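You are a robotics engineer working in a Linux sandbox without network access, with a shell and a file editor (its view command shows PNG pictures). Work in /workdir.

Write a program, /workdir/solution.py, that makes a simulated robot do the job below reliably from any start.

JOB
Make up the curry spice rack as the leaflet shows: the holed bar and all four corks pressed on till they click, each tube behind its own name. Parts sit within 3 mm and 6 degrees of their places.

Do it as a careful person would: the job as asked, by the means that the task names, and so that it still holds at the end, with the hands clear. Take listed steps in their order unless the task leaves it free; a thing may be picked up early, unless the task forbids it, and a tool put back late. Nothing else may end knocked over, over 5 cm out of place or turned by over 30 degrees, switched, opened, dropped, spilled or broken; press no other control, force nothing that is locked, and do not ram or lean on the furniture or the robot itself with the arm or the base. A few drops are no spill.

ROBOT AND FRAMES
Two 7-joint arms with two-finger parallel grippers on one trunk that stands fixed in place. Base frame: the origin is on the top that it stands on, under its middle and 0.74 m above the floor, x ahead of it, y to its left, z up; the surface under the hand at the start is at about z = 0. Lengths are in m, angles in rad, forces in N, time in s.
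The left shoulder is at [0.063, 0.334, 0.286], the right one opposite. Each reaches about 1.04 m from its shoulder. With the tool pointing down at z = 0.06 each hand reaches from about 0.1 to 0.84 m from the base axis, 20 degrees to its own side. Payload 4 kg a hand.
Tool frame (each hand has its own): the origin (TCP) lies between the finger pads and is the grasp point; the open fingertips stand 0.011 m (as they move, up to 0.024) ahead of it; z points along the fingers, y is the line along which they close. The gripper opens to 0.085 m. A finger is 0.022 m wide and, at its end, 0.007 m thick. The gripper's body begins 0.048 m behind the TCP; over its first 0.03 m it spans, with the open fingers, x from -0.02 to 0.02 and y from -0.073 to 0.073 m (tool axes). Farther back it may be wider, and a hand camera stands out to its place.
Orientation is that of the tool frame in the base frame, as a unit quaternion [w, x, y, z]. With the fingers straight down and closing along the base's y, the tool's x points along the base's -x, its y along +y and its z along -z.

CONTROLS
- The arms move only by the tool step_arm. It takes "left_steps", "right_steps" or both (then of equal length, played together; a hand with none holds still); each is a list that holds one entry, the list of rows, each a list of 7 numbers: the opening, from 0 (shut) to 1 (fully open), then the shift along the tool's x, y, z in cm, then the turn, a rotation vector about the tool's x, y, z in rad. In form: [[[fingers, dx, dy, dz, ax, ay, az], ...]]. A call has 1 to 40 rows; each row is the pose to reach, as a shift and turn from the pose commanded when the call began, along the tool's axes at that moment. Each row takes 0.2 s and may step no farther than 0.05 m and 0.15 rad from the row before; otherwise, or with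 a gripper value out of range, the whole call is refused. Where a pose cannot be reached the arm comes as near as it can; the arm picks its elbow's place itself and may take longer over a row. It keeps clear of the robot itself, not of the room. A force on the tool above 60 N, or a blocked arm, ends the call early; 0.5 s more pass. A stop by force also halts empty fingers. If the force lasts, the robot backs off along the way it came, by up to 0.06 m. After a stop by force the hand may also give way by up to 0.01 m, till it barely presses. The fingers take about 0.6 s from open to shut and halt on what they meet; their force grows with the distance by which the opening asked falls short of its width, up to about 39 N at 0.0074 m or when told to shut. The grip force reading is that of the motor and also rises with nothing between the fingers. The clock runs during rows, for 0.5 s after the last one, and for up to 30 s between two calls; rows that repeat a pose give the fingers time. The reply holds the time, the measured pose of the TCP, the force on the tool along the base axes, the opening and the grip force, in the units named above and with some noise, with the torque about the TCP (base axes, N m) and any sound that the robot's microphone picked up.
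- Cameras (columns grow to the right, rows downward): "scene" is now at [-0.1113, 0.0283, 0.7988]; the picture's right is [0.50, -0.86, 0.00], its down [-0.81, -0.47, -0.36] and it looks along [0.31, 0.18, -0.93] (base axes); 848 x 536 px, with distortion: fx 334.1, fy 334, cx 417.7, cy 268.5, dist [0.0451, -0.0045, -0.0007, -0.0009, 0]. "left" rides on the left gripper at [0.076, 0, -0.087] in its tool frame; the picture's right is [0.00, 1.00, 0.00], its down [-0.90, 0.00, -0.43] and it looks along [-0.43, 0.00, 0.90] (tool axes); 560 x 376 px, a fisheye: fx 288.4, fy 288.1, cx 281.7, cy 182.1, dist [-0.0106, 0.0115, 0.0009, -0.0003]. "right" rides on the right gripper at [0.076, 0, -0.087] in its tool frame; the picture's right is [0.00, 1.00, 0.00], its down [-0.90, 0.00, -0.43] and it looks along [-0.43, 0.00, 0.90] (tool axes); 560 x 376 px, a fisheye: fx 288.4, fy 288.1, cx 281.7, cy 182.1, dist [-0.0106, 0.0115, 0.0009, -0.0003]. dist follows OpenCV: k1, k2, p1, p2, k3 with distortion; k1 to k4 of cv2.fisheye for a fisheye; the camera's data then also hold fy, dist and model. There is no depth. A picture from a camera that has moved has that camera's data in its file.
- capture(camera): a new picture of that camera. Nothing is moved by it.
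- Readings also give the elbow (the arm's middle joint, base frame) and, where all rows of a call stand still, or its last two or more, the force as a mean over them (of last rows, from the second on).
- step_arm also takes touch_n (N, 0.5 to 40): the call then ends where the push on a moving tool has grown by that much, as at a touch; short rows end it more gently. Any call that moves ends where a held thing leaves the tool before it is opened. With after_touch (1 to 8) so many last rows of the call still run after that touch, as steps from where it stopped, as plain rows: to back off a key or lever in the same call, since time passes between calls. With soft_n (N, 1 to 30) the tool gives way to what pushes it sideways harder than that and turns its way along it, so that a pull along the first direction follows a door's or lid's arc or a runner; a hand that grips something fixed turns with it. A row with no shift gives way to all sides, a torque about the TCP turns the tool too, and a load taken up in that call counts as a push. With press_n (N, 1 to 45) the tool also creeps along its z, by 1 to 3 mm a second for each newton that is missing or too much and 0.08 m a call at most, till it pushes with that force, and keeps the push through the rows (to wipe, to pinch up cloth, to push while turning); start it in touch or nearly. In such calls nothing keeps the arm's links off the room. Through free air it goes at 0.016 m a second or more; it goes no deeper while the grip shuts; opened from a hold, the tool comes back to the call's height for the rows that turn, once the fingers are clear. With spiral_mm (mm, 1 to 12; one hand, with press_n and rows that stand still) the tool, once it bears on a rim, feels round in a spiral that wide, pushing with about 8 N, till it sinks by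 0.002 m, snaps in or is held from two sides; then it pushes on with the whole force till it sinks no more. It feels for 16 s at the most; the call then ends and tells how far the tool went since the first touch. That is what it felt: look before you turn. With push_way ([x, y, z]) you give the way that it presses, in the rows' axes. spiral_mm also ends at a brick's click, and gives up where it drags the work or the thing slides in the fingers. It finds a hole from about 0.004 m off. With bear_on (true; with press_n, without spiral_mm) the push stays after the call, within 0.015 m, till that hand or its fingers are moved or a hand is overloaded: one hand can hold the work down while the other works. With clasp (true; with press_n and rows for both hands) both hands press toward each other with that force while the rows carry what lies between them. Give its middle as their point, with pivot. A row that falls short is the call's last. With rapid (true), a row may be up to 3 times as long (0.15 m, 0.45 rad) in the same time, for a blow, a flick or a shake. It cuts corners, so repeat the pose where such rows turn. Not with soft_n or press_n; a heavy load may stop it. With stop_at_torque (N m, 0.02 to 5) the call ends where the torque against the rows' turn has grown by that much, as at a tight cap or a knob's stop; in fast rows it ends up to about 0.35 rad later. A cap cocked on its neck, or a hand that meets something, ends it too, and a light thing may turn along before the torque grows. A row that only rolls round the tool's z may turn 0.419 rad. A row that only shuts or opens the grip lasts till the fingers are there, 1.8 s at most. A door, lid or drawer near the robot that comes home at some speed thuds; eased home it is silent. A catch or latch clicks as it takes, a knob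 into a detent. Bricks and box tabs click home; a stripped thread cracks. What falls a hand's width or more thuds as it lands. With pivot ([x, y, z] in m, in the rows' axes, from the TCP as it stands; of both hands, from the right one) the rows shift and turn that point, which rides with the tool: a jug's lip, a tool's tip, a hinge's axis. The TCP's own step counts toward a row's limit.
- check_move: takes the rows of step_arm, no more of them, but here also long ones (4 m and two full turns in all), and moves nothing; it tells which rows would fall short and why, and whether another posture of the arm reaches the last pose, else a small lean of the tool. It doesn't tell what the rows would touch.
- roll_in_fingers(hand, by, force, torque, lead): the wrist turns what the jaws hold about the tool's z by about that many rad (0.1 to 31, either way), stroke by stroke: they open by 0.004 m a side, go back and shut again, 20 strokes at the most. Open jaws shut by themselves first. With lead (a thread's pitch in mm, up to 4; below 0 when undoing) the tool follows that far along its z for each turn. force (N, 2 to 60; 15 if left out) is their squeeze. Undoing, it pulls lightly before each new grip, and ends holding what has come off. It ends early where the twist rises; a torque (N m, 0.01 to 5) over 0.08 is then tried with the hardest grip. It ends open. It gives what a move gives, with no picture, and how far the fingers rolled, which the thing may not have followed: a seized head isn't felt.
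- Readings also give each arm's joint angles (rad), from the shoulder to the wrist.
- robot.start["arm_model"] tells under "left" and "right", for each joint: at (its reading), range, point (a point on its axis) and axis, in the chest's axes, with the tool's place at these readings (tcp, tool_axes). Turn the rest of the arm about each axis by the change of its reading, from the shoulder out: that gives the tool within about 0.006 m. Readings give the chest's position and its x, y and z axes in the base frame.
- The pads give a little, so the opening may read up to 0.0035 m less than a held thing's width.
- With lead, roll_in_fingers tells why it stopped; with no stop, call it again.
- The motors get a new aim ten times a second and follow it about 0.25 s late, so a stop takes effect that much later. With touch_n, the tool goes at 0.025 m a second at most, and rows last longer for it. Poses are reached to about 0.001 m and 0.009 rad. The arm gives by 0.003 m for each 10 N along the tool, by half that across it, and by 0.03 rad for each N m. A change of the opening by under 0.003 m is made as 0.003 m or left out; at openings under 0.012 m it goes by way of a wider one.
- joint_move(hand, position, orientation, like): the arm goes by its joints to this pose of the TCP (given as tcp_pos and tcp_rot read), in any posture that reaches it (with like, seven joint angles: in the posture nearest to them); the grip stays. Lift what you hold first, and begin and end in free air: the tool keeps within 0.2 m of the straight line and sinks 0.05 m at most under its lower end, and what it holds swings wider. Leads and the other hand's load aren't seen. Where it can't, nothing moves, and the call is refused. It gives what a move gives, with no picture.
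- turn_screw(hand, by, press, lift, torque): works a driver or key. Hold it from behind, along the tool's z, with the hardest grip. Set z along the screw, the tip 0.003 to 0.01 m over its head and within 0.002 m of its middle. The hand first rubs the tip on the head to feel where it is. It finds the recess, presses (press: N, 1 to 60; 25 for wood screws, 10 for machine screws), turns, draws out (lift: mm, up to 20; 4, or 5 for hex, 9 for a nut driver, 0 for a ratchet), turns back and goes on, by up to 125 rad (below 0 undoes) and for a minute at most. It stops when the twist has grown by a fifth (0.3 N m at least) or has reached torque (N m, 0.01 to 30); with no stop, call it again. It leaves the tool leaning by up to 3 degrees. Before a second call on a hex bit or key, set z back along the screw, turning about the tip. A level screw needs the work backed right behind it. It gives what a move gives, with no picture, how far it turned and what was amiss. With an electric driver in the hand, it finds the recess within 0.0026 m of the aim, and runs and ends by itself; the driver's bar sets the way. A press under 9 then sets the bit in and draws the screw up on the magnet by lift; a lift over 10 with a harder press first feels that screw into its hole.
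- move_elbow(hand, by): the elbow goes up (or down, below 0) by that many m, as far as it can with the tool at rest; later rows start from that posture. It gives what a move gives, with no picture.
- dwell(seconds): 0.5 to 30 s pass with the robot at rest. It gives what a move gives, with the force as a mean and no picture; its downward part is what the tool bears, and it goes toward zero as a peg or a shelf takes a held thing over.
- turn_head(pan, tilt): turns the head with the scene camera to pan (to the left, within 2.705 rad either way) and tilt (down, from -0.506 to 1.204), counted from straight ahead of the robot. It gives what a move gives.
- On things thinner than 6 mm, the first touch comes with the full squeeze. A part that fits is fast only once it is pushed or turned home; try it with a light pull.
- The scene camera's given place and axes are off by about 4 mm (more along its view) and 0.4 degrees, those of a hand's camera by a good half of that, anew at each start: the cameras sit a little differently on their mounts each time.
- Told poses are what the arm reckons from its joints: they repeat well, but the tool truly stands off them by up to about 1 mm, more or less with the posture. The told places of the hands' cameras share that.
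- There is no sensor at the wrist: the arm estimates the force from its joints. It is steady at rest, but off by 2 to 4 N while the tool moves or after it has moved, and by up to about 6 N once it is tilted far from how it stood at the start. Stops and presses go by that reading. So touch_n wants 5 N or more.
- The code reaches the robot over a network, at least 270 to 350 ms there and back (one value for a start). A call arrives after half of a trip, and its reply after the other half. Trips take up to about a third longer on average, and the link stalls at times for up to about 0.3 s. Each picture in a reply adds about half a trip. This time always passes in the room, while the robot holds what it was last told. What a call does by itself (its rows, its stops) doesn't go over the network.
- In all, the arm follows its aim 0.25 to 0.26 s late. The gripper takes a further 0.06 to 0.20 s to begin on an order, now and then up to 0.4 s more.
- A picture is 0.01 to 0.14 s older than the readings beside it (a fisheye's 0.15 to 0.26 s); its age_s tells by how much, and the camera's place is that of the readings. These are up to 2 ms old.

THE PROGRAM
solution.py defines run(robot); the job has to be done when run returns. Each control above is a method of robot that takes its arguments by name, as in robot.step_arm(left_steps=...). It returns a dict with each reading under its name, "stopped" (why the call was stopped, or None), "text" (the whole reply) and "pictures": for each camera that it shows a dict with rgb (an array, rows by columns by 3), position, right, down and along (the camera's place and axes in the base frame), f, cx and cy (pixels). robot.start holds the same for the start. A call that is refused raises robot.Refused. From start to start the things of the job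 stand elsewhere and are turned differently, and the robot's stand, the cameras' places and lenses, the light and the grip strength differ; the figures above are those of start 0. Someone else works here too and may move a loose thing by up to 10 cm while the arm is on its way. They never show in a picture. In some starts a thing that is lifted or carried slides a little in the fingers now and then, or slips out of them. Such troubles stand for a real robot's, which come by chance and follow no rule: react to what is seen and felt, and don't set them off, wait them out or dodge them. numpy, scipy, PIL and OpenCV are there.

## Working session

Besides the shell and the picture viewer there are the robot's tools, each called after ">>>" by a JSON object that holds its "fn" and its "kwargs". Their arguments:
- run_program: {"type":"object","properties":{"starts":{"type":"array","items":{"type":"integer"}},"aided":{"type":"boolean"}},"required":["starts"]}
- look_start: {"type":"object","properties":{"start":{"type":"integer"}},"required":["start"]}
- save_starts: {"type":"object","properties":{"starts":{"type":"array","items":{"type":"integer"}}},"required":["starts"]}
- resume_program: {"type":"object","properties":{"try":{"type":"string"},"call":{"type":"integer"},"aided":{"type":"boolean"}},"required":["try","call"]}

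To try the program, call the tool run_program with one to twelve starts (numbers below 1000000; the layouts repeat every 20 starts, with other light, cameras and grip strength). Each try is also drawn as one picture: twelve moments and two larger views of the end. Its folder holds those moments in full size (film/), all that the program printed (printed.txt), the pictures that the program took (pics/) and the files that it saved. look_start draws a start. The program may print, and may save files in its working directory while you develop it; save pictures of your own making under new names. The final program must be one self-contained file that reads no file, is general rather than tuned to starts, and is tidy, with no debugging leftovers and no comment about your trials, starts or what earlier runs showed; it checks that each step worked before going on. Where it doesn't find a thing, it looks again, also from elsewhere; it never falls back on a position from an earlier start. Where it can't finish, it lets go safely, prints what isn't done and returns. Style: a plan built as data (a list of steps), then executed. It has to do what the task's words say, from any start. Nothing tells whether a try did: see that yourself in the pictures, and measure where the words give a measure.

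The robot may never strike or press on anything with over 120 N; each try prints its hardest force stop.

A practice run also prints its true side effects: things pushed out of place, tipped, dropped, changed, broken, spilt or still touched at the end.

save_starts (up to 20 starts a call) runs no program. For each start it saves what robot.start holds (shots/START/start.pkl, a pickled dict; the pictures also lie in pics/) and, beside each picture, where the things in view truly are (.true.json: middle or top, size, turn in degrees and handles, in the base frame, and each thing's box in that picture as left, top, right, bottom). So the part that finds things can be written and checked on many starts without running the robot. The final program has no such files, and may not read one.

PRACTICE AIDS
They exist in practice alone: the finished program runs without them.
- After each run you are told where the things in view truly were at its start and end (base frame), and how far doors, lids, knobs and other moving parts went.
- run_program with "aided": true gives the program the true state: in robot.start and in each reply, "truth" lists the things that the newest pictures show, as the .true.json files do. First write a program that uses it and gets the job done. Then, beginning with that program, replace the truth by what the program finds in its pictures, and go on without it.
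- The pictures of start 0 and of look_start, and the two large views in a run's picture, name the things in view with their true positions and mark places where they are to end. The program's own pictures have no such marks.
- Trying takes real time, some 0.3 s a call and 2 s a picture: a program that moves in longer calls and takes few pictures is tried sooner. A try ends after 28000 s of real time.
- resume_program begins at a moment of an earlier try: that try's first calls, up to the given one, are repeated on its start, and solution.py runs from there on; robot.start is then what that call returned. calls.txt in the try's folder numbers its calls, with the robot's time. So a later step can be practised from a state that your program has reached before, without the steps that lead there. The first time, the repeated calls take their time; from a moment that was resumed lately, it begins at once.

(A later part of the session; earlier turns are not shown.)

```bash
cd /workdir; cat dev/p1_geometry.py dev/p2_view.py
```

```text
"""Makes up the curry spice rack: the holed bar, the four tubes, the four corks.

The scene camera finds the things roughly, by colour. The hand cameras, which are
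first calibrated on the rack, measure them finely by fitting their edges.
"""
import itertools
from collections import namedtuple
from functools import lru_cache

import cv2
import numpy as np
from scipy.optimize import least_squares
from scipy.spatial.transform import Rotation

PI = np.pi
UP = np.array([0, 0, 1.0])
inv = np.linalg.inv
norm = np.linalg.norm


# ---------------------------------------------------------------- geometry

def wrap(angle):
    return (angle + PI) % (2 * PI) - PI


def frame(xyz=(0, 0, 0), yaw=0.0, pitch=0.0):
    """A 4 x 4 pose: turned by pitch about y, then by yaw about z."""
    c, s, cp, sp = np.cos(yaw), np.sin(yaw), np.cos(pitch), np.sin(pitch)
    return np.array([[c * cp, -s, c * sp, xyz[0]], [s * cp, c, s * sp, xyz[1]],
                     [-sp, 0, cp, xyz[2]], [0, 0, 0, 1.0]])


def twist(values):
    """The pose made of a shift (three values) and a rotation vector (three more)."""
    pose = frame(values[:3])
    pose[:3, :3] = cv2.Rodrigues(np.array(values[3:], float))[0]
    return pose


def shifted(pose, by):
    return frame(by) @ pose


def nudged(pose, values):
    """The pose shifted along, and turned in place about, the base axes."""
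    moved = shifted(pose, values[:3])
    moved[:3, :3] = twist(values)[:3, :3] @ pose[:3, :3]
    return moved


def about(pivot, move):
    """The move, with its turn made about the pivot."""
    return frame(pivot) @ move @ frame(np.negative(pivot))


def apply(pose, points):
    return np.asarray(points, float) @ pose[:3, :3].T + pose[:3, 3]


def yaw_of(pose):
    return np.arctan2(-pose[0, 1], pose[1, 1])


def turn_of(pose):
    return Rotation.from_matrix(pose[:3, :3]).as_rotvec()


# ---------------------------------------------------------------- the parts

# An upright prism: middle (x, y), half sides a and b, corner radius r, from z0 to z1.
# Its lower and upper edges are rounded by fillet0 and fillet1. Where glass bends the light,
# the far side of the upper edge shows higher by beyond.
Prism = namedtuple("Prism", "x y a b r z0 z1 fillet0 fillet1 beyond", defaults=(0, 0, 0))
# Solids hide what is behind them, glass does not; marks (holes, patches) show at their z1.
# spots tells, by colour, points that have that colour.
Shape = namedtuple("Shape", "solids marks spots glass", defaults=([], {}, []))


def disc(x, radius, z0, z1, *edges):
    return Prism(x, 0, radius, radius, radius, z0, z1, *edges)


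def grid(xs, ys, z):
    return [(x, y, z) for x in xs for y in ys]


def circle(radius, z, count=8):
    return [(radius * np.cos(a), radius * np.sin(a), z) for a in np.arange(count) * 2 * PI / count]


def border(a, b, z):
    return grid(np.linspace(-0.8, 0.8, 5) * a, (-b, b), z) + grid((-a, a), (-b / 3, 0, b / 3), z)


SPICES = ("turmeric", "chilli", "cumin", "cardamom")
HOLE_X = (-0.057, -0.019, 0.019, 0.057)
WEB_X = (-0.076, -0.038, 0, 0.038, 0.076)
POST_X = (-0.086, 0.086)
BLOCK_X = (-0.078, -0.026, 0.026, 0.078)
PATCH_Y = -0.027
RACK_TOP, POCKET_FLOOR, POST_TOP, PIN_TOP = 0.022, 0.012, 0.070, 0.080
BLOCK_TOP, BLOCK_FLOOR = 0.030, 0.005
BAR_HEIGHT, TUBE_HEIGHT, SPICE_HEIGHT = 0.012, 0.115, 0.090
CORK_HEIGHT, PLUG_HEIGHT = 0.026, 0.013
BAR_WIDTH, TUBE_RADIUS, CAP_RADIUS, PLUG_RADIUS = 0.044, 0.0125, 0.0147, 0.0104
LEAFLET_LEAN, LEAFLET_LENGTH = 0.52, 0.305

RACK = Shape(
    [Prism(0, 0, 0.100, 0.037, 0.008, 0, RACK_TOP)]
    + [disc(x, 0.0075, RACK_TOP, POST_TOP) for x in POST_X],
    [disc(x, 0.0133, POCKET_FLOOR, RACK_TOP) for x in HOLE_X]
    + [Prism(x, PATCH_Y, 0.012, 0.006, 0, RACK_TOP, RACK_TOP) for x in HOLE_X],
    {"pine": grid(WEB_X + (-0.094, 0.094), (-0.029, -0.015, 0.015, 0.029), RACK_TOP),
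     "brown": grid(HOLE_X, (-0.004, 0.004), RACK_TOP),
     "table": border(0.115, 0.052, 0.012),
     **{spice: grid((x - 0.005, x + 0.005), (PATCH_Y,), RACK_TOP)
        for spice, x in zip(SPICES, HOLE_X)}})
BAR = Shape(
    [Prism(0, 0, 0.100, BAR_WIDTH / 2, 0.0085, 0, BAR_HEIGHT, 0.0006, 0.0006)],
    [disc(x, 0.0134, 0, BAR_HEIGHT) for x in HOLE_X]
    + [disc(x, r, BAR_HEIGHT, BAR_HEIGHT) for x in POST_X for r in (0.0038, 0.0078)],
    {"brown": grid(WEB_X + (-0.094, 0.094), (-0.015, 0.015), BAR_HEIGHT),
     "shade": grid(HOLE_X, (-0.003, 0.003), BAR_HEIGHT / 2),
     "table": border(0.110, 0.032, BAR_HEIGHT / 2)})
BLOCK = Shape(
    [Prism(0, 0, 0.1103, 0.0301, 0.004, 0, BLOCK_TOP)], [],
    {"pale": border(0.102, 0.022, BLOCK_TOP), "table": border(0.126, 0.046, 0.018)})
TUBES = {spice: Shape(
    [disc(0, TUBE_RADIUS, 0, SPICE_HEIGHT, 0.001, 0.0016, 0.002)], [],
    {spice: [(0, 0, z) for z in (0.008, 0.02, 0.03, 0.04, 0.05, SPICE_HEIGHT)]},
    [disc(0, TUBE_RADIUS, SPICE_HEIGHT, TUBE_HEIGHT, 0, 0.0005, -0.001)]) for spice in SPICES + ("spice",)}
CORK = Shape(
    [disc(0, CAP_RADIUS, PLUG_HEIGHT, CORK_HEIGHT, 0.001, 0.002),
     disc(0, PLUG_RADIUS, 0, PLUG_HEIGHT, 0.0013)], [],
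    {"brown": circle(0.008, 0.020) + circle(0.003, 0.020, 3), "table": circle(0.024, 0.016, 12)})
TIN = Shape(
    [disc(0, 0.047, 0, 0.120)], [],
    {"white": circle(0.033, 0.120), "pale": circle(0.035, 0.030) + circle(0.035, 0.075),
     "table": [(x, y, z) for x, y, z in circle(0.060, 0, 16) if x < -0.03]})
# The leaflet is a sheet in its y-z plane that leans back by LEAFLET_LEAN.
LEAFLET = Shape(
    [Prism(0.004, 0, 0.004, 0.212, 0, 0, LEAFLET_LENGTH)], [],
    {"white": grid((0,), np.linspace(-0.2, 0.2, 7), 0.008)
     + [(0, y, z) for y in (-0.202, 0.202) for z in (0.08, 0.16, 0.24)],
     "dim": [(0, y, z) for y in (-0.22, 0.22) for z in (0.008, 0.08, 0.16)],
     "table": grid((0,), np.linspace(-0.2, 0.2, 7), -0.010)})
ARM_FOOT = Shape([disc(0, 0.055, 0, 0.34)])
CAMERA_STAND = Shape([disc(0, 0.053, 0, 0.05)] + [
    Prism(x, 0, a, b, 0, z0, z1) for x, a, b, z0, z1 in [
        (-0.012, 0.088, 0.027, 0.04, 0.10), (-0.030, 0.040, 0.020, 0.10, 0.20),
        (-0.067, 0.045, 0.020, 0.20, 0.35), (-0.125, 0.060, 0.020, 0.35, 0.60)]])

FACES = np.array([(np.cos(a), np.sin(a), 0) for a in np.arange(24) * PI / 12]
                 + [(0, 0, 1), (0, 0, -1)])


@lru_cache(maxsize=None)
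def face_offsets(prism):
    """How far each of FACES lies from the origin, for the planes that bound a prism."""
    side = FACES[:-2, :2]
    reach = side @ (prism.x, prism.y) + abs(side) @ (prism.a - prism.r, prism.b - prism.r)
    return np.append(reach + prism.r, (prism.z1, -prism.z0))


@lru_cache(maxsize=None)
def outline(prism, spacing=0.002):
    """Points round a prism at z = 0, and their outward normals."""
    a, b, r = prism.a - prism.r, prism.b - prism.r, prism.r
    count = max(1, round(PI * r / 2 / spacing))
    rows = []
    for angle in np.linspace(0, 2 * PI, 4 * count, endpoint=False) + PI / 4 / count:
        c, s = np.cos(angle), np.sin(angle)
        rows.append((np.sign(c) * a + r * c, np.sign(s) * b + r * s, 0, c, s, 0))
    for sign in (-1, 1):
        rows += [(x, sign * prism.b, 0, 0, sign, 0)
                 for x in np.linspace(-a, a, round(1.4 * a / spacing) + 1)[1:-1]]
        rows += [(sign * prism.a, y, 0, sign, 0, 0)
                 for y in np.linspace(-b, b, round(2 * b / spacing) + 1)[1:-1]]
    rows = np.array(rows)
    return rows[:, :3] + (prism.x, prism.y, 0), rows[:, 3:]


class Thing:
    """A shape at a pose. One that sits on a holder goes where the holder goes.

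    A doubtful thing has to be looked at again before it is relied on.
    """

    def __init__(self, name, shape, pose, holder=None):
        self.name, self.shape = name, shape
        self.local, self.holder = pose, holder
        self.doubtful = False

    @property
    def pose(self):
        return self.local if self.holder is None else self.holder.pose @ self.local

    @property
    def place(self):
        return self.pose[:3, 3]

    @property
    def middle(self):
        top = max(prism.z1 for prism in self.shape.solids + self.shape.glass)
        return apply(self.pose, (0, 0, top / 2))

    @property
    def stands(self):
        """Whether it sits in a holder, or upright on the table."""
        return self.holder is not None or (self.pose[2, 2] > 0.999 and abs(self.place[2]) < 0.002)

    def hulls(self, spacing=0.005):
        """For each of its prisms, points on the two ends and half way up."""
        return [apply(self.pose, np.vstack([outline(prism, spacing)[0] + (0, 0, z)
                                            for z in np.linspace(prism.z0, prism.z1, 3)]))
                for prism in self.shape.solids + self.shape.glass]

    def distance(self, points):
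        """About how far the nearest of the points is from the thing; below zero inside it."""
        heights = apply(inv(self.pose), points) @ FACES.T
        return min((heights - face_offsets(prism)).max(-1).min()
                   for prism in self.shape.solids + self.shape.glass)

    def hides(self, eye, points, grown):
        """Which of the points the thing, grown by that much, hides from the eye."""
        back = inv(self.pose)
        start = apply(back, points) @ FACES.T
        slope = apply(back, eye) @ FACES.T - start + 1e-12
        hidden = np.zeros(len(start), bool)
        for solid in self.shape.solids:
            cross = (face_offsets(solid) + grown - start) / slope
            hidden |= (np.where(slope < 0, cross, 0).max(1, initial=0)
                       < np.where(slope > 0, cross, 1).min(1, initial=1))
        return hidden

    def edges(self, eye):
        """Points on the edges that would show from the eye, and their directions."""
        pose = self.pose
        eye = apply(inv(pose), eye)
        points, directions = [], []
        for prism in self.shape.solids + self.shape.glass + self.shape.marks:
            solid = prism not in self.shape.marks
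            ring, outward = outline(prism)
            sight = eye - ring - prism.z1 * UP
            wall = (prism.z1 - prism.z0) * (sight * outward).sum(1) / (sight ** 2).sum(1)
            wall = wall if solid else -wall
            # Of a wall that is seen at a graze, only the outer edge can be told.
            distinct = (wall <= 0) | (wall > 0.014)
            ends = [(prism.z1 + prism.beyond * (wall[:, None] < 0), prism.fillet1, UP)]
            if prism in self.shape.solids:
                ends.append((prism.z0, prism.fillet0, -UP))
            for z, fillet, face in ends:
                along = np.cross(UP, outward)
                sight = eye - ring - z * UP
                face_shows = sight @ face > 0
                contour = (abs(sight[:, 2:]) * outward
                           + abs((sight * outward).sum(1, keepdims=True)) * face)
                normal = np.where((face_shows != (wall > 0))[:, None], contour, outward + face)
                inset = fillet * (outward + face - normal / norm(normal, axis=1, keepdims=True))
                keep = distinct | ~face_shows
                points.append((ring + z * UP - inset)[keep])
                directions.append(along[keep])
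            away = eye[:2] - (prism.x, prism.y)
            if solid and prism.a == prism.r and norm(away) > 1.2 * prism.r:
                heights = np.arange(prism.z0 + 0.003, prism.z1 - 0.001, 0.0025)
                for sign in (-1, 1):
                    angle = np.arctan2(away[1], away[0]) + sign * np.arccos(prism.r / norm(away))
                    foot = (prism.x + prism.r * np.cos(angle), prism.r * np.sin(angle), 0)
                    points.append(foot + heights[:, None] * UP)
                    directions.append(np.tile(UP, (len(heights), 1)))
        return apply(pose, np.vstack(points)), np.vstack(directions) @ pose[:3, :3].T


def tip_reach(opening):
    """How far the fingertips stand ahead of the TCP at an opening."""
    return 0.057 * np.sqrt(1 - (opening / 0.114 - 0.103) ** 2) - 0.0327


def gripper_shape(opening):
    """The fingers, their links and the palm, in the tool frame."""
    half, tip = opening / 2, tip_reach(opening)
    outer = min(half + 0.045, 0.075)
    spans = [(0.011, half, half + 0.008, tip - 0.010, tip),
             (0.011, half, half + 0.014, tip - 0.038, tip - 0.010),
             (0.015, half, half + 0.030, tip - 0.052, tip - 0.036),
             (0.020, min(half + 0.002, 0.4 * half + 0.008), outer, -0.052, tip - 0.045)]
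    solids = [Prism(0, sign * (y0 + y1) / 2, a, (y1 - y0) / 2, 0, z0, z1)
              for a, y0, y1, z0, z1 in spans for sign in (-1, 1)]
    return Shape(solids + [Prism(0, 0, 0.020, 0.073, 0, -0.078, -0.048)], [])


@lru_cache(maxsize=None)
def hand_points(opening):
    """Points all over the gripper, the hand camera and the wrist, in the tool frame."""
    prisms = gripper_shape(opening).solids + [
        Prism(0.078, 0, 0.027, 0.022, 0, -0.135, -0.070), disc(0, 0.047, -0.36, -0.085),
        Prism(0.050, 0, 0.030, 0.047, 0.01, -0.19, -0.145)]
    return np.vstack([outline(prism, 0.012)[0] + (0, 0, z) for prism in prisms
                      for z in np.linspace(prism.z0, prism.z1, int((prism.z1 - prism.z0) / 0.02) + 2)])


def size_of(shape):
    """How far the shape reaches from its origin."""
    return max(((abs(p.x) + p.a) ** 2 + p.b ** 2 + p.z1 ** 2) ** 0.5
               for p in shape.solids + shape.glass)


# ---------------------------------------------------------------- pictures

def sample(image, pixels, outside=0.0):
    """The image's values at pixel places, an array that ends in (column, row)."""
    flat = np.clip(pixels, -9, 9999).astype(np.float32).reshape(-1, 2)
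    padded = np.resize(flat, (len(flat) // 1024 + 1, 1024, 2))
    values = cv2.remap(image, padded, None, cv2.INTER_LINEAR, borderValue=(outside,) * 4)
    values = values.reshape(-1, *image.shape[2:])[:len(flat)]
    return values.reshape(pixels.shape[:-1] + image.shape[2:])


def ramp(values, zero, one):
    return np.clip((values - zero) / (one - zero), 0, 1)


def colour_maps(rgb):
    """For each colour, how well each pixel has it. The blue table top is the reference."""
    red, green, blue = np.moveaxis(np.log(rgb + 8), -1, 0)
    warmth, tint, light = red - blue, green - (red + blue) / 2, green
    lit = (rgb[..., 2] > 50) & (abs(tint) < 0.12)
    table = lit & (warmth < np.percentile(warmth[lit], 10) + 0.18)
    warmth, tint, light = (v - np.median(v[table]) for v in (warmth, tint, light))
    wooden = ramp(warmth, 0.45, 0.80)
    white = ramp(light, 0.35, 0.60) * ramp(warmth, 0.85, 0.65)
    brown = wooden * ramp(light, 0.25, -0.05) * ramp(abs(tint - 0.1 * warmth), 0.40, 0.28)
    return {
        "table": ramp(warmth, 0.32, 0.18) * ramp(light, -1.8, -1.3),
        "pine": wooden * ramp(light, -0.35, 0.0) * ramp(abs(tint), 0.40, 0.25),
        "brown": brown,
        "shade": ramp(light, -0.9, -1.5),
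        "pale": ramp(warmth, 0.14, 0.26) * ramp(warmth, 0.85, 0.65) * ramp(light, -0.7, -0.4),
        "white": white,
        "dim": 1 - white,
        "turmeric": wooden * ramp(tint, 0.10, 0.25) * ramp(light, -0.45, -0.15)
        * ramp(tint - 0.38 * warmth, 0.04, -0.04),
        "chilli": ramp(warmth, 0.4, 0.7) * ramp(tint, -0.05, -0.18),
        "spice": np.maximum(wooden, ramp(tint, 0.10, 0.22)),
        "cumin": brown,
        "cardamom": ramp(tint, 0.10, 0.22) * ramp(tint - 0.33 * warmth, -0.05, 0.05)}


class View:
    """A picture with its camera. mount corrects the camera's told pose."""

    def __init__(self, picture, mount=np.eye(4), gripper=None):
        self.lens, self.mount, self.gripper = picture, mount, gripper
        self.told = frame(picture["position"])
        self.told[:3, :3] = np.column_stack([picture[k] for k in ("right", "down", "along")])
        self.rgb = cv2.GaussianBlur(np.asarray(picture["rgb"], np.float32), (0, 0), 0.6)
        self.colours = colour_maps(self.rgb)

    @property
    def eye(self):
        return (self.told @ self.mount)[:3, 3]

    def project(self, points):
        x, y, z = np.moveaxis(apply(inv(self.told @ self.mount), points), -1, 0)
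        k = self.lens["dist"]
        if self.lens["model"] == "fisheye":
            radius = np.hypot(x, y) + 1e-12
            angle = np.arctan2(radius, z)
            scale = angle * np.polyval([k[3], k[2], k[1], k[0], 1], angle ** 2) / radius
            u, v = x * scale, y * scale
        else:
            x, y = x / np.maximum(z, 0.01), y / np.maximum(z, 0.01)
            r2 = np.minimum(x * x + y * y, 4)
            scale = np.polyval([k[4], k[1], k[0], 1], r2)
            u = x * scale + 2 * k[2] * x * y + k[3] * (r2 + 2 * x * x)
            v = y * scale + 2 * k[3] * x * y + k[2] * (r2 + 2 * y * y)
        return np.stack([self.lens["f"] * u + self.lens["cx"],
                         self.lens["fy"] * v + self.lens["cy"]], -1)

    def shows(self, points, things=(), owner=None):
        """Which points lie in the picture with no thing or finger before them."""
        pixels = self.project(points)
        size = np.array(self.rgb.shape[1::-1])
        shown = ((pixels > 4) & (pixels < size - 5)).all(1)
        shown &= norm(pixels - size / 2, axis=1) < 0.44 * norm(size)
        for thing in list(things) + ([self.gripper] if self.gripper else []):
            grown = -0.0004 if thing is owner else 0.0012
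            shown[shown] = ~thing.hides(self.eye, points[shown], grown)
        return shown

    def covered(self, things):
        """A mask of the pixels that the things or the gripper take up."""
        height, width = self.rgb.shape[:2]
        mask = np.ones((height, width), np.uint8)
        cv2.circle(mask, (width // 2, height // 2), int(0.44 * np.hypot(width, height)), 0, -1)
        for thing in list(things) + ([self.gripper] if self.gripper else []):
            for hull in thing.hulls():
                hull = hull[hull[:, 2] < self.eye[2]]
                if len(hull):
                    pixels = np.clip(self.project(hull), -9999, 9999).round().astype(np.int32)
                    cv2.fillConvexPoly(mask, cv2.convexHull(pixels), 1)
        return cv2.dilate(mask, np.ones((3, 3))) > 0

    def visible_edges(self, parts, others):
        found = []
        for part in parts:
            points, directions = part.edges(self.eye)
            shown = self.shows(points, set(parts) | set(others), part)
            found.append((points[shown], directions[shown]))
        return [np.vstack(column) for column in zip(*found)]


class EdgeMatch:
    """Pairs the edges of a thing (the first part) with the picture's, within reach pixels."""

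    def __init__(self, view, parts, others, reach):
        self.view, self.root = view, parts[0]
        points, directions = view.visible_edges(parts, others)
        self.points = apply(inv(self.root.pose), points)
        self.slack = 0.8 + 0.0002 * view.lens["f"] / norm(points - view.eye, axis=1)
        pixels = view.project(points)
        along = view.project(points + 1e-4 * directions) - pixels
        along /= norm(along, axis=1, keepdims=True) + 1e-12
        self.across = along[:, ::-1] * (1, -1)
        steps = np.arange(-reach - 1, reach + 1.01, 0.5)
        lines = pixels[:, None] + steps[:, None] * self.across[:, None]
        profile = sum(sample(view.rgb, lines + k * along[:, None]) for k in (-1, 0, 1)) / 3
        slope = norm(profile[:, 2:] - profile[:, :-2], axis=2)
        before, here, after, steps = slope[:, :-2], slope[:, 1:-1], slope[:, 2:], steps[2:-2]
        peaks = here * ((here >= before) & (here > after))
        best = (np.sqrt(peaks) * np.exp(-(steps / reach) ** 2)).argmax(1)
        at = np.arange(len(best)), best
        bend = np.minimum(before[at] - 2 * here[at] + after[at], -1e-6)
        offset = steps[best] + np.clip(0.25 * (before[at] - after[at]) / bend, -0.5, 0.5)
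        self.pixels = pixels + offset[:, None] * self.across
        self.weights = ramp(peaks[at], 4, 14)

    def errors(self):
        pixels = self.view.project(apply(self.root.pose, self.points))
        return ((pixels - self.pixels) * self.across).sum(1)

    def residuals(self, scale):
        """The errors, bent so that their squares add up to a Cauchy loss."""
        errors = self.errors()
        return np.sign(errors) * scale * np.sqrt(self.weights * np.log1p((errors / scale) ** 2))

    def met(self):
        """Which of the edge points lie on an edge of the picture."""
        return (abs(self.errors()) < self.slack) & (self.weights > 0)


def spots_of(parts):
    """The coloured points of a thing (the first part) and of what sits on it, by colour."""
    spots = {}
    for part in parts:
        for colour, points in part.shape.spots.items():
            if part is parts[0] or colour not in ("table", "shade"):
                spots.setdefault(colour, []).append(apply(part.pose, points))
    return {colour: np.vstack(points) for colour, points in spots.items()}


def search(view, parts, others, area, turns, count=1):
    """The poses in an area (low and high corner) where the colours suit a thing best.

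    Gives (score, pose) pairs, the best first; turns count from the thing's present yaw.
    """
    root = parts[0]
    home = root.local
    cell = float(np.clip(view.eye[2] / 250, 0.0015, 0.003))
    spots = {colour: points - (*home[:2, 3], 0) for colour, points in spots_of(parts).items()}
    pad = int(max(norm(points[:, :2], axis=1).max() for points in spots.values()) / cell) + 2
    low, high = np.array(area, float)
    nx, ny = ((high - low) / cell).astype(int) + 1
    ground = np.zeros((nx + 2 * pad, ny + 2 * pad, 3))
    ground[..., :2] = low + (np.moveaxis(np.indices(ground.shape[:2]), 0, -1) - pad) * cell
    covered = view.covered(others)

    @lru_cache(maxsize=None)
    def pixels(z):
        return view.project(ground + (0, 0, z))

    @lru_cache(maxsize=None)
    def layer(colour, z):
        unseen = 0.75 if colour in ("table", "dim") else 0.3
        return sample(np.where(covered, np.float32(unseen), view.colours[colour]),
                      pixels(z), unseen)

    scores = []
    for turn in turns:
        score = np.zeros((nx, ny), np.float32)
        for colour, points in spots.items():
            turned = apply(frame(yaw=turn), points)
            cells = (turned[:, :2] / cell).round().astype(int) + pad
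            total = sum(layer(colour, round(z, 3))[i:i + nx, j:j + ny]
                        for (i, j), z in zip(cells, turned[:, 2]))
            score += min(len(points), 8) * np.log(0.1 + 0.9 * total / len(points))
        scores.append(cv2.blur(np.exp(score / sum(min(len(p), 8) for p in spots.values())), (3, 3)))
    scores = np.array(scores)
    places = ground[pad:-pad, pad:-pad]
    found = []
    for _ in range(count):
        k, i, j = np.unravel_index(scores.argmax(), scores.shape)
        near = norm(places - places[i, j], axis=2) < 0.024
        middle = places[near & (scores[k] >= scores[k, i, j] - 0.02)].mean(0)
        found.append((scores[k, i, j],
                      nudged(home, (*(middle[:2] - home[:2, 3]), 0, 0, 0, turns[k]))))
        scores[:, near] = 0
    return found


def fit(views, parts, others, freedom, pivot=None, reaches=(6, 4, 3, 2)):
    """Moves a thing (the first part) till its edges lie on those in the pictures.

    freedom tells how far it may well be off: three shifts, and three turns about the
    pivot, in its holder's axes. Gives the share of its edges that are met.
    """
    root, freedom = parts[0], np.array(freedom, float)
    start, free = root.local, freedom > 0
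    pivot = root.middle if pivot is None else pivot
    state = np.zeros(free.sum())

    def residuals(values):
        move = np.zeros(6)
        move[free] = values * freedom[free]
        root.local = about(pivot, twist(move)) @ start
        return np.concatenate([match.residuals(reach / 4) for match in matches] + [values])

    for reach in reaches:
        matches = [EdgeMatch(view, parts, others, reach) for view in views]
        if sum(len(match.points) for match in matches) < 16:
            return 0.0
        state = least_squares(residuals, state, method="lm", ftol=1e-4, max_nfev=100).x
        residuals(state)
    return np.concatenate([match.met() for match in matches]).mean()


def fit_mount(sightings, parts, others):
    """How a hand camera truly sits, from where its views show one thing; and the worst match."""
    root = parts[0]
    start, state = root.local, np.zeros(9)
    spread = np.array([0.003] * 3 + [0.005] * 3 + [0.02, 0.02, 0.1])

    def residuals(values):
        *mount, x, y, yaw = values * spread
        root.local = nudged(start, (x, y, 0, 0, 0, yaw))
        for view in sightings:
            view.mount = twist(mount)
        return np.concatenate([match.residuals(scale) for match in matches] + [values])

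    matches = []
    for view, pose in sightings.items():
        root.local = pose
        matches.append(EdgeMatch(view, parts, others, 3))
    for scale in (3.0, 1.0, 0.5, 0.5):
        state = least_squares(residuals, state, method="lm", ftol=1e-5).x
        residuals(state)
        matches = [EdgeMatch(view, parts, others, 2) for view in sightings]
    return twist((state * spread)[:6]), min(match.met().mean() for match in matches)


class Cloud:
    """For the cells of a box round a place: how well all views agree that a part is there."""

    def __init__(self, views, part, colour, others, place):
        self.part, self.random = part, np.random.default_rng(0)
        self.middle = apply(inv(part.pose), part.middle)
        self.inside, self.outside = (self.skin(by) - self.middle for by in (-0.002, 0.004))
        half = norm(self.outside, axis=1).max() + 0.09
        self.cell, self.low = half / 60, np.array([place[0] - half, place[1] - half, -0.005])
        cells = np.indices((120, 120, int(0.17 / self.cell)))
        places = self.low + self.cell * np.moveaxis(cells, 0, -1)
        self.values = np.zeros(places.shape[:3])
        self.values[1:-1, 1:-1, 2:-1] = 1
        for view in views:
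            suits = np.maximum(view.colours[colour], 0.7 * (1 - view.colours["table"]))
            suits = np.where(view.covered(others), 0.7 * suits, suits)
            suits[view.covered([])] = 0.7
            self.values *= sample(cv2.blur(suits, (3, 3)), view.project(places), 0.7)

    def skin(self, grown):
        """Points that far outside the part's solids."""
        points = []
        for prism in self.part.shape.solids:
            ring, outward = outline(prism, 0.007)
            count = int((prism.z1 - prism.z0) / 0.025) + 2
            points += [ring + grown * outward + (0, 0, z)
                       for z in np.linspace(prism.z0 - grown, prism.z1 + grown, count)]
        return np.vstack(points)

    def scores(self, places, turns):
        def mean(points):
            spots = np.swapaxes(turns @ points.T, 1, 2) + (places - self.low)[:, None]
            cells = np.clip((spots / self.cell).round(), 0, np.subtract(self.values.shape, 1))
            return self.values[tuple(np.moveaxis(cells.astype(int), -1, 0))].mean(1)

        return mean(self.inside) - 0.5 * mean(self.outside)

    def guesses(self, count, rest=None):
        """Likely poses of the part, by random climbs: as it may rest on the table, or any."""
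        weights = self.values.ravel() ** 4 + 1e-12
        seeds = self.random.choice(len(weights), 160 * count, p=weights / weights.sum())
        places = self.low + self.cell * np.column_stack(np.unravel_index(seeds, self.values.shape))
        turns = np.tile(np.eye(3), (len(places), 1, 1))
        shifts, spins = np.ones(3), np.ones(3)
        if rest is not None:
            lying = Thing("", self.part.shape, rest)
            places[:, 2] = lying.middle[2] - np.vstack(lying.hulls(0.001))[:, 2].min()
            turns, shifts, spins = turns @ rest[:3, :3], np.array([1, 1, 0]), np.array([0, 0, 1])

        def turned(spread):
            vectors = self.random.normal(0, spread, places.shape) * spins
            return Rotation.from_rotvec(vectors).as_matrix() @ turns

        turns = turned(3.0)
        scores = self.scores(places, turns)
        for size, kept in zip(np.geomspace(1, 0.06, 60), np.geomspace(len(places), count, 60)):
            new_places = places + self.random.normal(0, 4 * self.cell * size, places.shape) * shifts
            new_turns = turned(0.5 * size)
            new_scores = self.scores(new_places, new_turns)
            better = new_scores > scores
            for old, new in ((places, new_places), (turns, new_turns), (scores, new_scores)):
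                old[better] = new[better]
            best = np.argsort(-scores)[:round(kept)]
            places, turns, scores = places[best], turns[best], scores[best]
        for score, place, turn in zip(scores, places, turns):
            yield score, twist(np.append(place, turn_of(turn))) @ frame(-self.middle)
```

```bash
cd /workdir; cat dev/p3_hand.py dev/p4_world.py
```

```text
# ---------------------------------------------------------------- the arms

class Setback(Exception):
    """A step didn't go as planned, and has to be begun again after a new look."""


MAX_OPENING, EMPTY_WIDTH = 0.085, 0.0102
UPPER_ARM, FOREARM, WRIST = 0.4208, 0.3143, 0.3095
ROW_SHIFT, ROW_TURN, ROWS = 0.035, 0.13, 40
# The turn of the hand, from its camera facing the shoulder, with the most room both ways.
EASY_ROLL = 0.4
PARKED_AZIMUTH, PARKED_RADIUS, PARKED_HEIGHT = 1.3, 0.36, 0.36


def tool_pose(position, yaw, lean=0.0):
    """The tool pointing down, its fingers leaning by lean towards the heading yaw."""
    return frame(position, yaw, PI - lean)


def lean_of(tool):
    return np.arctan2(-tool[2, 0], -tool[2, 2])


def between(start, end, step=ROW_SHIFT):
    """Poses on the straight way, a row apart; the start is left out."""
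    move = np.append(end[:3, 3] - start[:3, 3], turn_of(end @ inv(start)))
    count = int(max(norm(move[:3]) / step, norm(move[3:]) / ROW_TURN)) + 1
    return [nudged(start, move * k / count) for k in range(1, count + 1)]


class Hand:
    """One arm: its readings, the pose it was last told (aim), what it holds, and its moves."""

    def __init__(self, robot, name):
        self.robot, self.name = robot, name
        self.side = 1 if name == "left" else -1
        joints = robot.start["arm_model"][name]["point"]
        self.shoulder = np.add((*joints[0][:2], joints[1][2]), robot.start["chest position"])
        self.gripper, self.load = Thing("gripper", None, None), None
        self.mount, self.opening, self.clicks = np.eye(4), MAX_OPENING, 0
        self.parking = self.from_polar(
            (self.side * PARKED_AZIMUTH, PARKED_RADIUS, PARKED_HEIGHT, 0, 0))
        self.read(robot.start)
        self.aim = self.pose

    def read(self, reply):
        w, x, y, z = reply[self.name + "_tcp_rot"]
        self.pose = frame(reply[self.name + "_tcp_pos"])
        self.pose[:3, :3] = Rotation.from_quat([x, y, z, w]).as_matrix()
        self.width = reply[self.name + "_gripper_width"]
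        self.joints = reply[self.name + "_joint angles"]
        self.force = np.array(reply[self.name + "_ft_force"])  # DEV
        self.gripper.shape, self.gripper.local = gripper_shape(self.width), self.pose

    def look(self):
        picture = self.robot.capture(camera=self.name)["pictures"][self.name]
        return View(picture, self.mount, Thing("gripper", self.gripper.shape, self.pose))

    def points(self):
        """Points all over the hand and its load, in the tool frame."""
        points = [hand_points(round(max(self.width, self.opening), 3))]
        if self.load:
            points += Thing("", self.load.shape, self.load.local).hulls(0.01)
        return np.vstack(points)

    def polar(self, tool):
        """Azimuth and radius of the wrist about the shoulder; height, roll and lean of the tool."""
        x, y, _ = apply(tool, (0, 0, -WRIST)) - self.shoulder
        azimuth = np.arctan2(y, x)
        roll = wrap(yaw_of(tool) - azimuth - PI + self.side * EASY_ROLL)
        return np.array([azimuth, np.hypot(x, y), tool[2, 3], roll, lean_of(tool)])

    def from_polar(self, values):
        """The inverse of polar, with the radius kept within the arm's reach."""
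        azimuth, radius, height, roll, lean = values
        tool = tool_pose((0, 0, height), roll + azimuth + PI - self.side * EASY_ROLL, lean)
        wrist = apply(tool, (0, 0, -WRIST)) - self.shoulder
        limits = np.sqrt(np.maximum(np.array([0.256, 0.718]) ** 2 - wrist[2] ** 2, 0.17 ** 2))
        radius = np.clip(radius, *limits)
        tool[:2, 3] = radius * np.array([np.cos(azimuth), np.sin(azimuth)]) - wrist[:2]
        return tool

    def strain(self, tool):
        """How awkward a pose is for the arm: 0 if easy, infinite if out of reach."""
        azimuth, radius, _, roll, lean = self.polar(tool)
        wrist = apply(tool, (0, 0, -WRIST)) - self.shoulder
        span = norm(wrist)
        if not 0.257 < span < 0.717 or radius < 0.17 or abs(roll) > 2.75 or abs(lean) > 1.0:
            return np.inf
        slope = np.arctan2(wrist[2], radius) - np.arccos(
            (FOREARM ** 2 + span ** 2 - UPPER_ARM ** 2) / (2 * FOREARM * span))
        bend = np.arccos(np.clip(frame(yaw=azimuth, pitch=-slope)[:3, 0] @ tool[:3, 2], -1, 1))
        if bend > 1.9 or self.side * azimuth < -1.65:
            return np.inf
        return (ramp(span, 0.30, 0.257) + ramp(span, 0.55, 0.717) + 0.1 * abs(roll)
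                + 2 * ramp(abs(roll), 2.0, 2.75) + ramp(-self.side * azimuth, 1.3, 1.65))

    def rows(self, poses):
        """The poses as rows from the aim, with turns that run on past half a circle."""
        rows, before = [], np.zeros(3)
        for pose in poses:
            step = inv(self.aim) @ pose
            turn = turn_of(step)
            if norm(turn - before) > PI:
                turn = turn * (1 - 2 * PI / norm(turn))
            rows.append([self.opening / MAX_OPENING, *(100 * step[:3, 3]), *turn])
            before = turn
        return {self.name + "_steps": [np.array(rows).tolist()]}

    def can_follow(self, poses):
        try:
            return "fall short" not in self.robot.check_move(**self.rows(poses))["text"]
        except self.robot.Refused:
            return False

    def play(self, poses, **options):
        """Goes through the poses, one to a row. Gives why it was stopped, or None."""
        for first in range(0, len(poses), ROWS):
            batch = poses[first:first + ROWS]
            reply = self.robot.step_arm(**self.rows(batch), **options)
            self.read(reply)
            self.clicks += any(word in str(reply.get("heard")) for word in ("snap", "click"))
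            self.aim = batch[-1].copy()
            if norm(self.pose[:3, 3] - self.aim[:3, 3]) > 0.0009:
                self.aim[:3, 3] = self.pose[:3, 3]
            if norm(turn_of(inv(self.aim) @ self.pose)) > 0.008:
                self.aim[:3, :3] = self.pose[:3, :3]
            if self.load and self.width < EMPTY_WIDTH:
                raise Setback(f"the {self.leave_load().name} slipped out of the fingers")
            if reply["stopped"]:
                return reply["stopped"]
            if "press_n" not in options and not self.is_at(batch[-1], 0.025):
                return "the arm fell short"
        return None

    def is_at(self, pose, within):
        return (norm(self.pose[:3, 3] - pose[:3, 3]) < within
                and norm(turn_of(inv(pose) @ self.pose)) < 0.08)

    def follow(self, waypoints, step=ROW_SHIFT):
        """Goes through free air by straight stretches."""
        poses = [self.aim]
        for waypoint in waypoints:
            poses += between(poses[-1], waypoint, step)
        stopped = self.play(poses[1:])
        if stopped:
            raise Setback(f"the {self.name} hand didn't get through: {stopped}")

    def shift(self, by, step=0.015):
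        self.follow([shifted(self.aim, by)], step)

    def feel(self, target, step=0.004, force=7.0):
        """Goes towards the target till it touches something. Tells whether it did."""
        return self.play(between(self.aim, target, step), touch_n=force) is not None

    def push(self, force, rows=4, **options):
        """Pushes straight down with a force, from where the tool touches."""
        down = (-self.aim[2, :3]).tolist()
        self.play([self.aim] * rows, press_n=force, push_way=down, **options)

    def set_fingers(self, opening):
        self.opening = opening
        self.play([self.aim])

    def leave_load(self):
        """Takes the load to be somewhere on the table below, and gives it."""
        part, self.load = self.load, None
        lowest = np.vstack(part.hulls())[:, 2].min()
        part.local, part.holder, part.doubtful = shifted(part.pose, -lowest * UP), None, True
        return part

    def let_go(self, opening):
        self.leave_load()
        self.set_fingers(opening)

    def unwind(self):
        """Goes up and to the parking place by its joints, to have them all in mid range."""
        azimuth, radius, height, roll, lean = self.polar(self.pose)
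        if height < PARKED_HEIGHT - 0.01:
            self.play(between(self.aim, self.from_polar((azimuth, radius, 0.38, roll, lean))))
        x, y, z, w = Rotation.from_matrix(self.parking[:3, :3]).as_quat().tolist()
        self.read(self.robot.joint_move(
            hand=self.name, position=self.parking[:3, 3].tolist(), orientation=[w, x, y, z],
            like=[-PARKED_AZIMUTH, 0.1, 0.0, 1.6, 0.0, 1.45, EASY_ROLL]))
        self.aim = self.pose


# ---------------------------------------------------------------- what is where

WORK_AREA = np.array([(-0.12, -0.62), (0.72, 0.68)])
MOVED_AT_MOST = 0.13
ON_TABLE = (0.01, 0.01, 0, 0, 0, 0.1)
ROUND_ON_TABLE = (0.01, 0.01, 0, 0, 0, 0)
ANYHOW = (0.01, 0.01, 0.01, 0.3, 0.3, 0.3)
ANY_TURN = np.arange(-36, 36) * PI / 36
HALF_TURN = np.arange(-18, 18) * PI / 36
ON_SIDE, ON_EDGE, OVER = frame(pitch=PI / 2), twist((0, 0, 0, PI / 2, 0, 0)), frame(pitch=PI)
GOOD_MATCH = 0.55
# How a kind of thing is sought: its shape and usual pose, the yaws to try, how it may be off,
# and the least product of colour score and edge match that is taken for it. A part that can
# fall also has a colour, and other ways to rest on the table.
Kind = namedtuple("Kind", "shape pose turns freedom least colour rests", defaults=(None, ()))
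KINDS = {
    "leaflet": Kind(LEAFLET, frame(pitch=LEAFLET_LEAN), np.arange(-15, 16) * 0.04, ON_TABLE, 0.30),
    "rack": Kind(RACK, frame(), ANY_TURN, ON_TABLE, 0.35),
    "block": Kind(BLOCK, frame(yaw=-PI / 2), HALF_TURN, ON_TABLE, 0.40),
    "tin": Kind(TIN, frame(), [0.0], ROUND_ON_TABLE, 0.33),
    "bar": Kind(BAR, frame(), HALF_TURN, ON_TABLE, 0.50, "brown", [ON_EDGE]),
    "cork": Kind(CORK, frame(), [0.0], ROUND_ON_TABLE, 0.52, "spice",
                 [ON_SIDE, frame(pitch=1.2), OVER]),
    **{spice: Kind(TUBES[spice], frame(), [0.0], ROUND_ON_TABLE, 0.40, spice, [ON_SIDE])
       for spice in SPICES}}
STOCK = {"leaflet": 1, "rack": 1, "block": 1, "bar": 1, "cork": 4, **dict.fromkeys(SPICES, 1)}


class Table:
    """The things on the table, as far as they have been seen."""

    def __init__(self, hands):
        self.fixed = [Thing("stand", CAMERA_STAND, frame())] + [
            Thing("arm", ARM_FOOT, frame((*hand.shoulder[:2], 0))) for hand in hands]
        self.things = []

    def named(self, name):
        return [thing for thing in self.things if thing.name == name]

    def loose(self):
        return [thing for thing in self.things if thing.holder is None]

    def missing(self):
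        return {name for name, count in STOCK.items()
                if sum(not thing.doubtful for thing in self.named(name)) < count}

    def family(self, thing):
        """The thing and all that sits on it."""
        return [thing] + [part for other in self.things if other.holder is thing
                          for part in self.family(other)]

    def others(self, parts):
        return [thing for thing in self.fixed + self.things if thing not in parts]

    def sure_others(self, parts):
        return [thing for thing in self.others(parts) if not thing.doubtful]

    def forget(self, thing):
        parts = self.family(thing)
        self.things = [other for other in self.things if other not in parts]

    def clearance(self, points, ignored=(), most=0.05):
        """How near the points come to any thing."""
        gap = most
        for thing in self.others(ignored):
            near = norm(points - thing.place, axis=1) < size_of(thing.shape) + gap
            if near.any():
                gap = min(gap, thing.distance(points[near]))
        return gap

    def free_places(self, part):
        """Some places with room for a part, near the middle where both hands reach."""
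        room = min(size_of(part.shape) + 0.06, 0.13)
        places = sorted(np.array(grid(np.arange(6, 16) * 0.03, np.arange(-11, 12) * 0.03, 0.02)),
                        key=lambda place: 0.06 * norm(place[:2] - (0.3, 0))
                        - self.clearance(place[None], [part], room))
        chosen = []
        for place in places:
            if all(norm(place - other) > 0.07 for other in chosen):
                chosen.append(place)
        return chosen[:4]

    def refine(self, view, thing):
        """Measures a thing that is about where it was. Tells whether its edges were met."""
        parts, before = self.family(thing), thing.local
        match = fit([view], parts, self.sure_others(parts), KINDS[thing.name].freedom)
        log('refine', thing, match, before)  # DEV
        if match < GOOD_MATCH:
            thing.local = before
        return match >= GOOD_MATCH

    def seek(self, view, thing, within=None, freedom=None):
        """Seeks a thing near its last place, or all over. Tells whether it was found."""
        kind, parts, before = KINDS[thing.name], self.family(thing), thing.local
        others = self.sure_others(parts)
        area = WORK_AREA if within is None else thing.place[:2] + [[-within], [within]]
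        reaches = (3, 2, 2) if view.gripper is None else (8, 5, 3, 2)
        best, best_pose = kind.least, before
        for score, pose in search(view, parts, others, area, kind.turns, 5):
            if score > best:
                thing.local = pose
                match = fit([view], parts, others, freedom or kind.freedom, reaches=reaches)
                if score * match > best:
                    best, best_pose = score * match, thing.local
        thing.local = best_pose
        log('seek', thing, best, before)  # DEV
        return best_pose is not before

    def measure(self, view, thing):
        return self.refine(view, thing) or self.seek(view, thing, MOVED_AT_MOST)

    def is_gone(self, view, thing):
        """Whether the bare table shows where the thing should be."""
        points = np.vstack([apply(thing.pose, spots) for colour, spots in thing.shape.spots.items()
                            if colour not in ("table", "shade", "dim")])
        points = points[view.shows(points, self.others(self.family(thing)))]
        return len(points) > 3 and sample(view.colours["table"], view.project(points)).mean() > 0.4

    def recheck(self, view, thing):
        """Follows a thing that has been moved; doubts one that should show and doesn't."""
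        points = thing.edges(view.eye)[0]
        if view.shows(points, self.others(self.family(thing))).mean() < 0.5:
            return
        before = thing.local
        if not self.measure(view, thing):
            thing.doubtful = self.is_gone(view, thing)
        elif view.gripper is None and norm(thing.place - before[:3, 3]) < 0.01:
            thing.local = before

    def take_stock(self, view):
        """Brings the table up to date with a picture. Gives the things that are new."""
        for thing in self.loose():
            if not thing.doubtful:
                self.recheck(view, thing)
            if thing.doubtful and not KINDS[thing.name].colour:
                thing.doubtful = not self.seek(view, thing)
        known = list(self.things)
        for name in ("leaflet", "rack", "block", "bar", "cork"):
            while len(self.named(name)) < STOCK[name] and self.discover(view, name):
                pass
        return [thing for thing in self.loose() if thing not in known]

    def add(self, name, place=(0, 0, 0)):
        self.things.append(Thing(name, KINDS[name].shape, shifted(KINDS[name].pose, place)))
        return self.things[-1]

    def discover(self, view, name):
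        """Seeks one more thing of a kind. Tells whether there was one."""
        thing = self.add(name)
        if name == "block":
            self.things += [Thing(spice, TUBES["spice"], frame((x, 0, BLOCK_FLOOR)), thing)
                            for spice, x in zip(SPICES, BLOCK_X)]
        found = self.seek(view, thing) and (name != "block" or self.name_tubes(view, thing))
        if not found:
            self.forget(thing)
        return found

    def name_tubes(self, view, block):
        """Names the tubes in the block by the colours of their spices, if these are clear."""
        tubes = self.family(block)[1:]
        body = [(x, y, z) for z in (0.032, 0.04, 0.048, 0.056, SPICE_HEIGHT)
                for x, y, _ in circle(TUBE_RADIUS * (0.5 if z == SPICE_HEIGHT else 1), z)]
        suits = {}
        for tube, spice in itertools.product(tubes, SPICES):
            points = apply(tube.pose, body)
            pixels = view.project(points[view.shows(points, self.others([]), tube)])
            suits[tube, spice] = sample(view.colours[spice], pixels).sum() / (len(pixels) + 1)
        ranked = sorted((-sum(suits[pair] for pair in zip(tubes, order)), order)
                        for order in itertools.permutations(tube.name for tube in tubes))
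        log('tubes', ranked[:2])  # DEV
        if len(tubes) > 1 and ranked[1][0] - ranked[0][0] < 0.2:
            return False
        for tube, spice in zip(tubes, ranked[0][1]):
            tube.name, tube.shape = spice, TUBES[spice]
        return True

    def patches(self, view, name):
        """The places on the table that have a part's colour and no known thing, the best first."""
        kind, covered = KINDS[name], view.covered(self.sure_others([]))
        mask = ((view.colours[kind.colour] > 0.5) & ~covered).astype(np.uint8)
        cell = 0.003
        nx, ny = ((WORK_AREA[1] - WORK_AREA[0]) / cell).astype(int)
        ground = np.full((nx, ny, 3), 0.012)
        ground[..., :2] = WORK_AREA[0] + np.moveaxis(np.indices((nx, ny)), 0, -1) * cell
        pixels = view.project(ground)
        mask = cv2.morphologyEx(sample(mask, pixels), cv2.MORPH_OPEN, np.ones((3, 3)))
        bare = sample(np.maximum(view.colours["table"], 0.7 * covered, dtype=np.float32), pixels)
        count, labels = cv2.connectedComponents(mask)
        found = []
        for label in range(1, count):
            patch = (labels == label).astype(np.uint8)
            around = cv2.dilate(patch, np.ones((13, 13))) > cv2.dilate(patch, np.ones((7, 7)))
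            if 20 < patch.sum() < 2000 and bare[around].mean() > 0.6:
                found.append((min(patch.sum(), 80) * bare[around].mean(), ground[patch > 0].mean(0)))
        return [place for _, place in sorted(found, key=lambda pair: -pair[0])]

    def locate(self, views, part, seats=()):
        """Finds how a part lies near its place, or on one of the seats. Tells whether it did."""
        kind, others, before = KINDS[part.name], self.sure_others([part]), part.local
        cloud = Cloud(views, part, kind.colour, others, part.middle)
        findings = [(GOOD_MATCH, before, None)]
        for rest in [kind.pose, *kind.rests, None]:
            for score, pose in cloud.guesses(12 if rest is None else 4, rest):
                if score < 0.2:
                    continue
                part.local = pose
                match = fit(views, [part], others, ANYHOW if rest is None else ON_TABLE,
                            reaches=(8, 6, 4, 3, 2))
                hull = np.vstack(part.hulls(0.003))
                gap = self.clearance(hull, [thing for thing in self.things if thing not in others])
                log('  guess', part, match, pose, f'score {score:.2f} gap {gap:.4f}', rest is None)  # DEV
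                if min(gap, hull[:, 2].min()) > -0.015 and (rest is not None or gap < 0.02):
                    findings.append((match - 0.06 * (rest is None), part.local, None))
        for seat in seats:
            part.local = seat.pose
            match = fit(views, [part], others, (0.0005,) * 3 + (0, 0, 0.003), reaches=(3, 2))
            log('  seat', part, match, seat.pose)  # DEV
            if norm(part.place - seat.place) < 0.003:
                findings.append((match + 0.05, seat.local, seat.holder))
        _, part.local, part.holder = max(findings, key=lambda finding: finding[0])
        log('locate', part, _, before)  # DEV
        return part.local is not before
```

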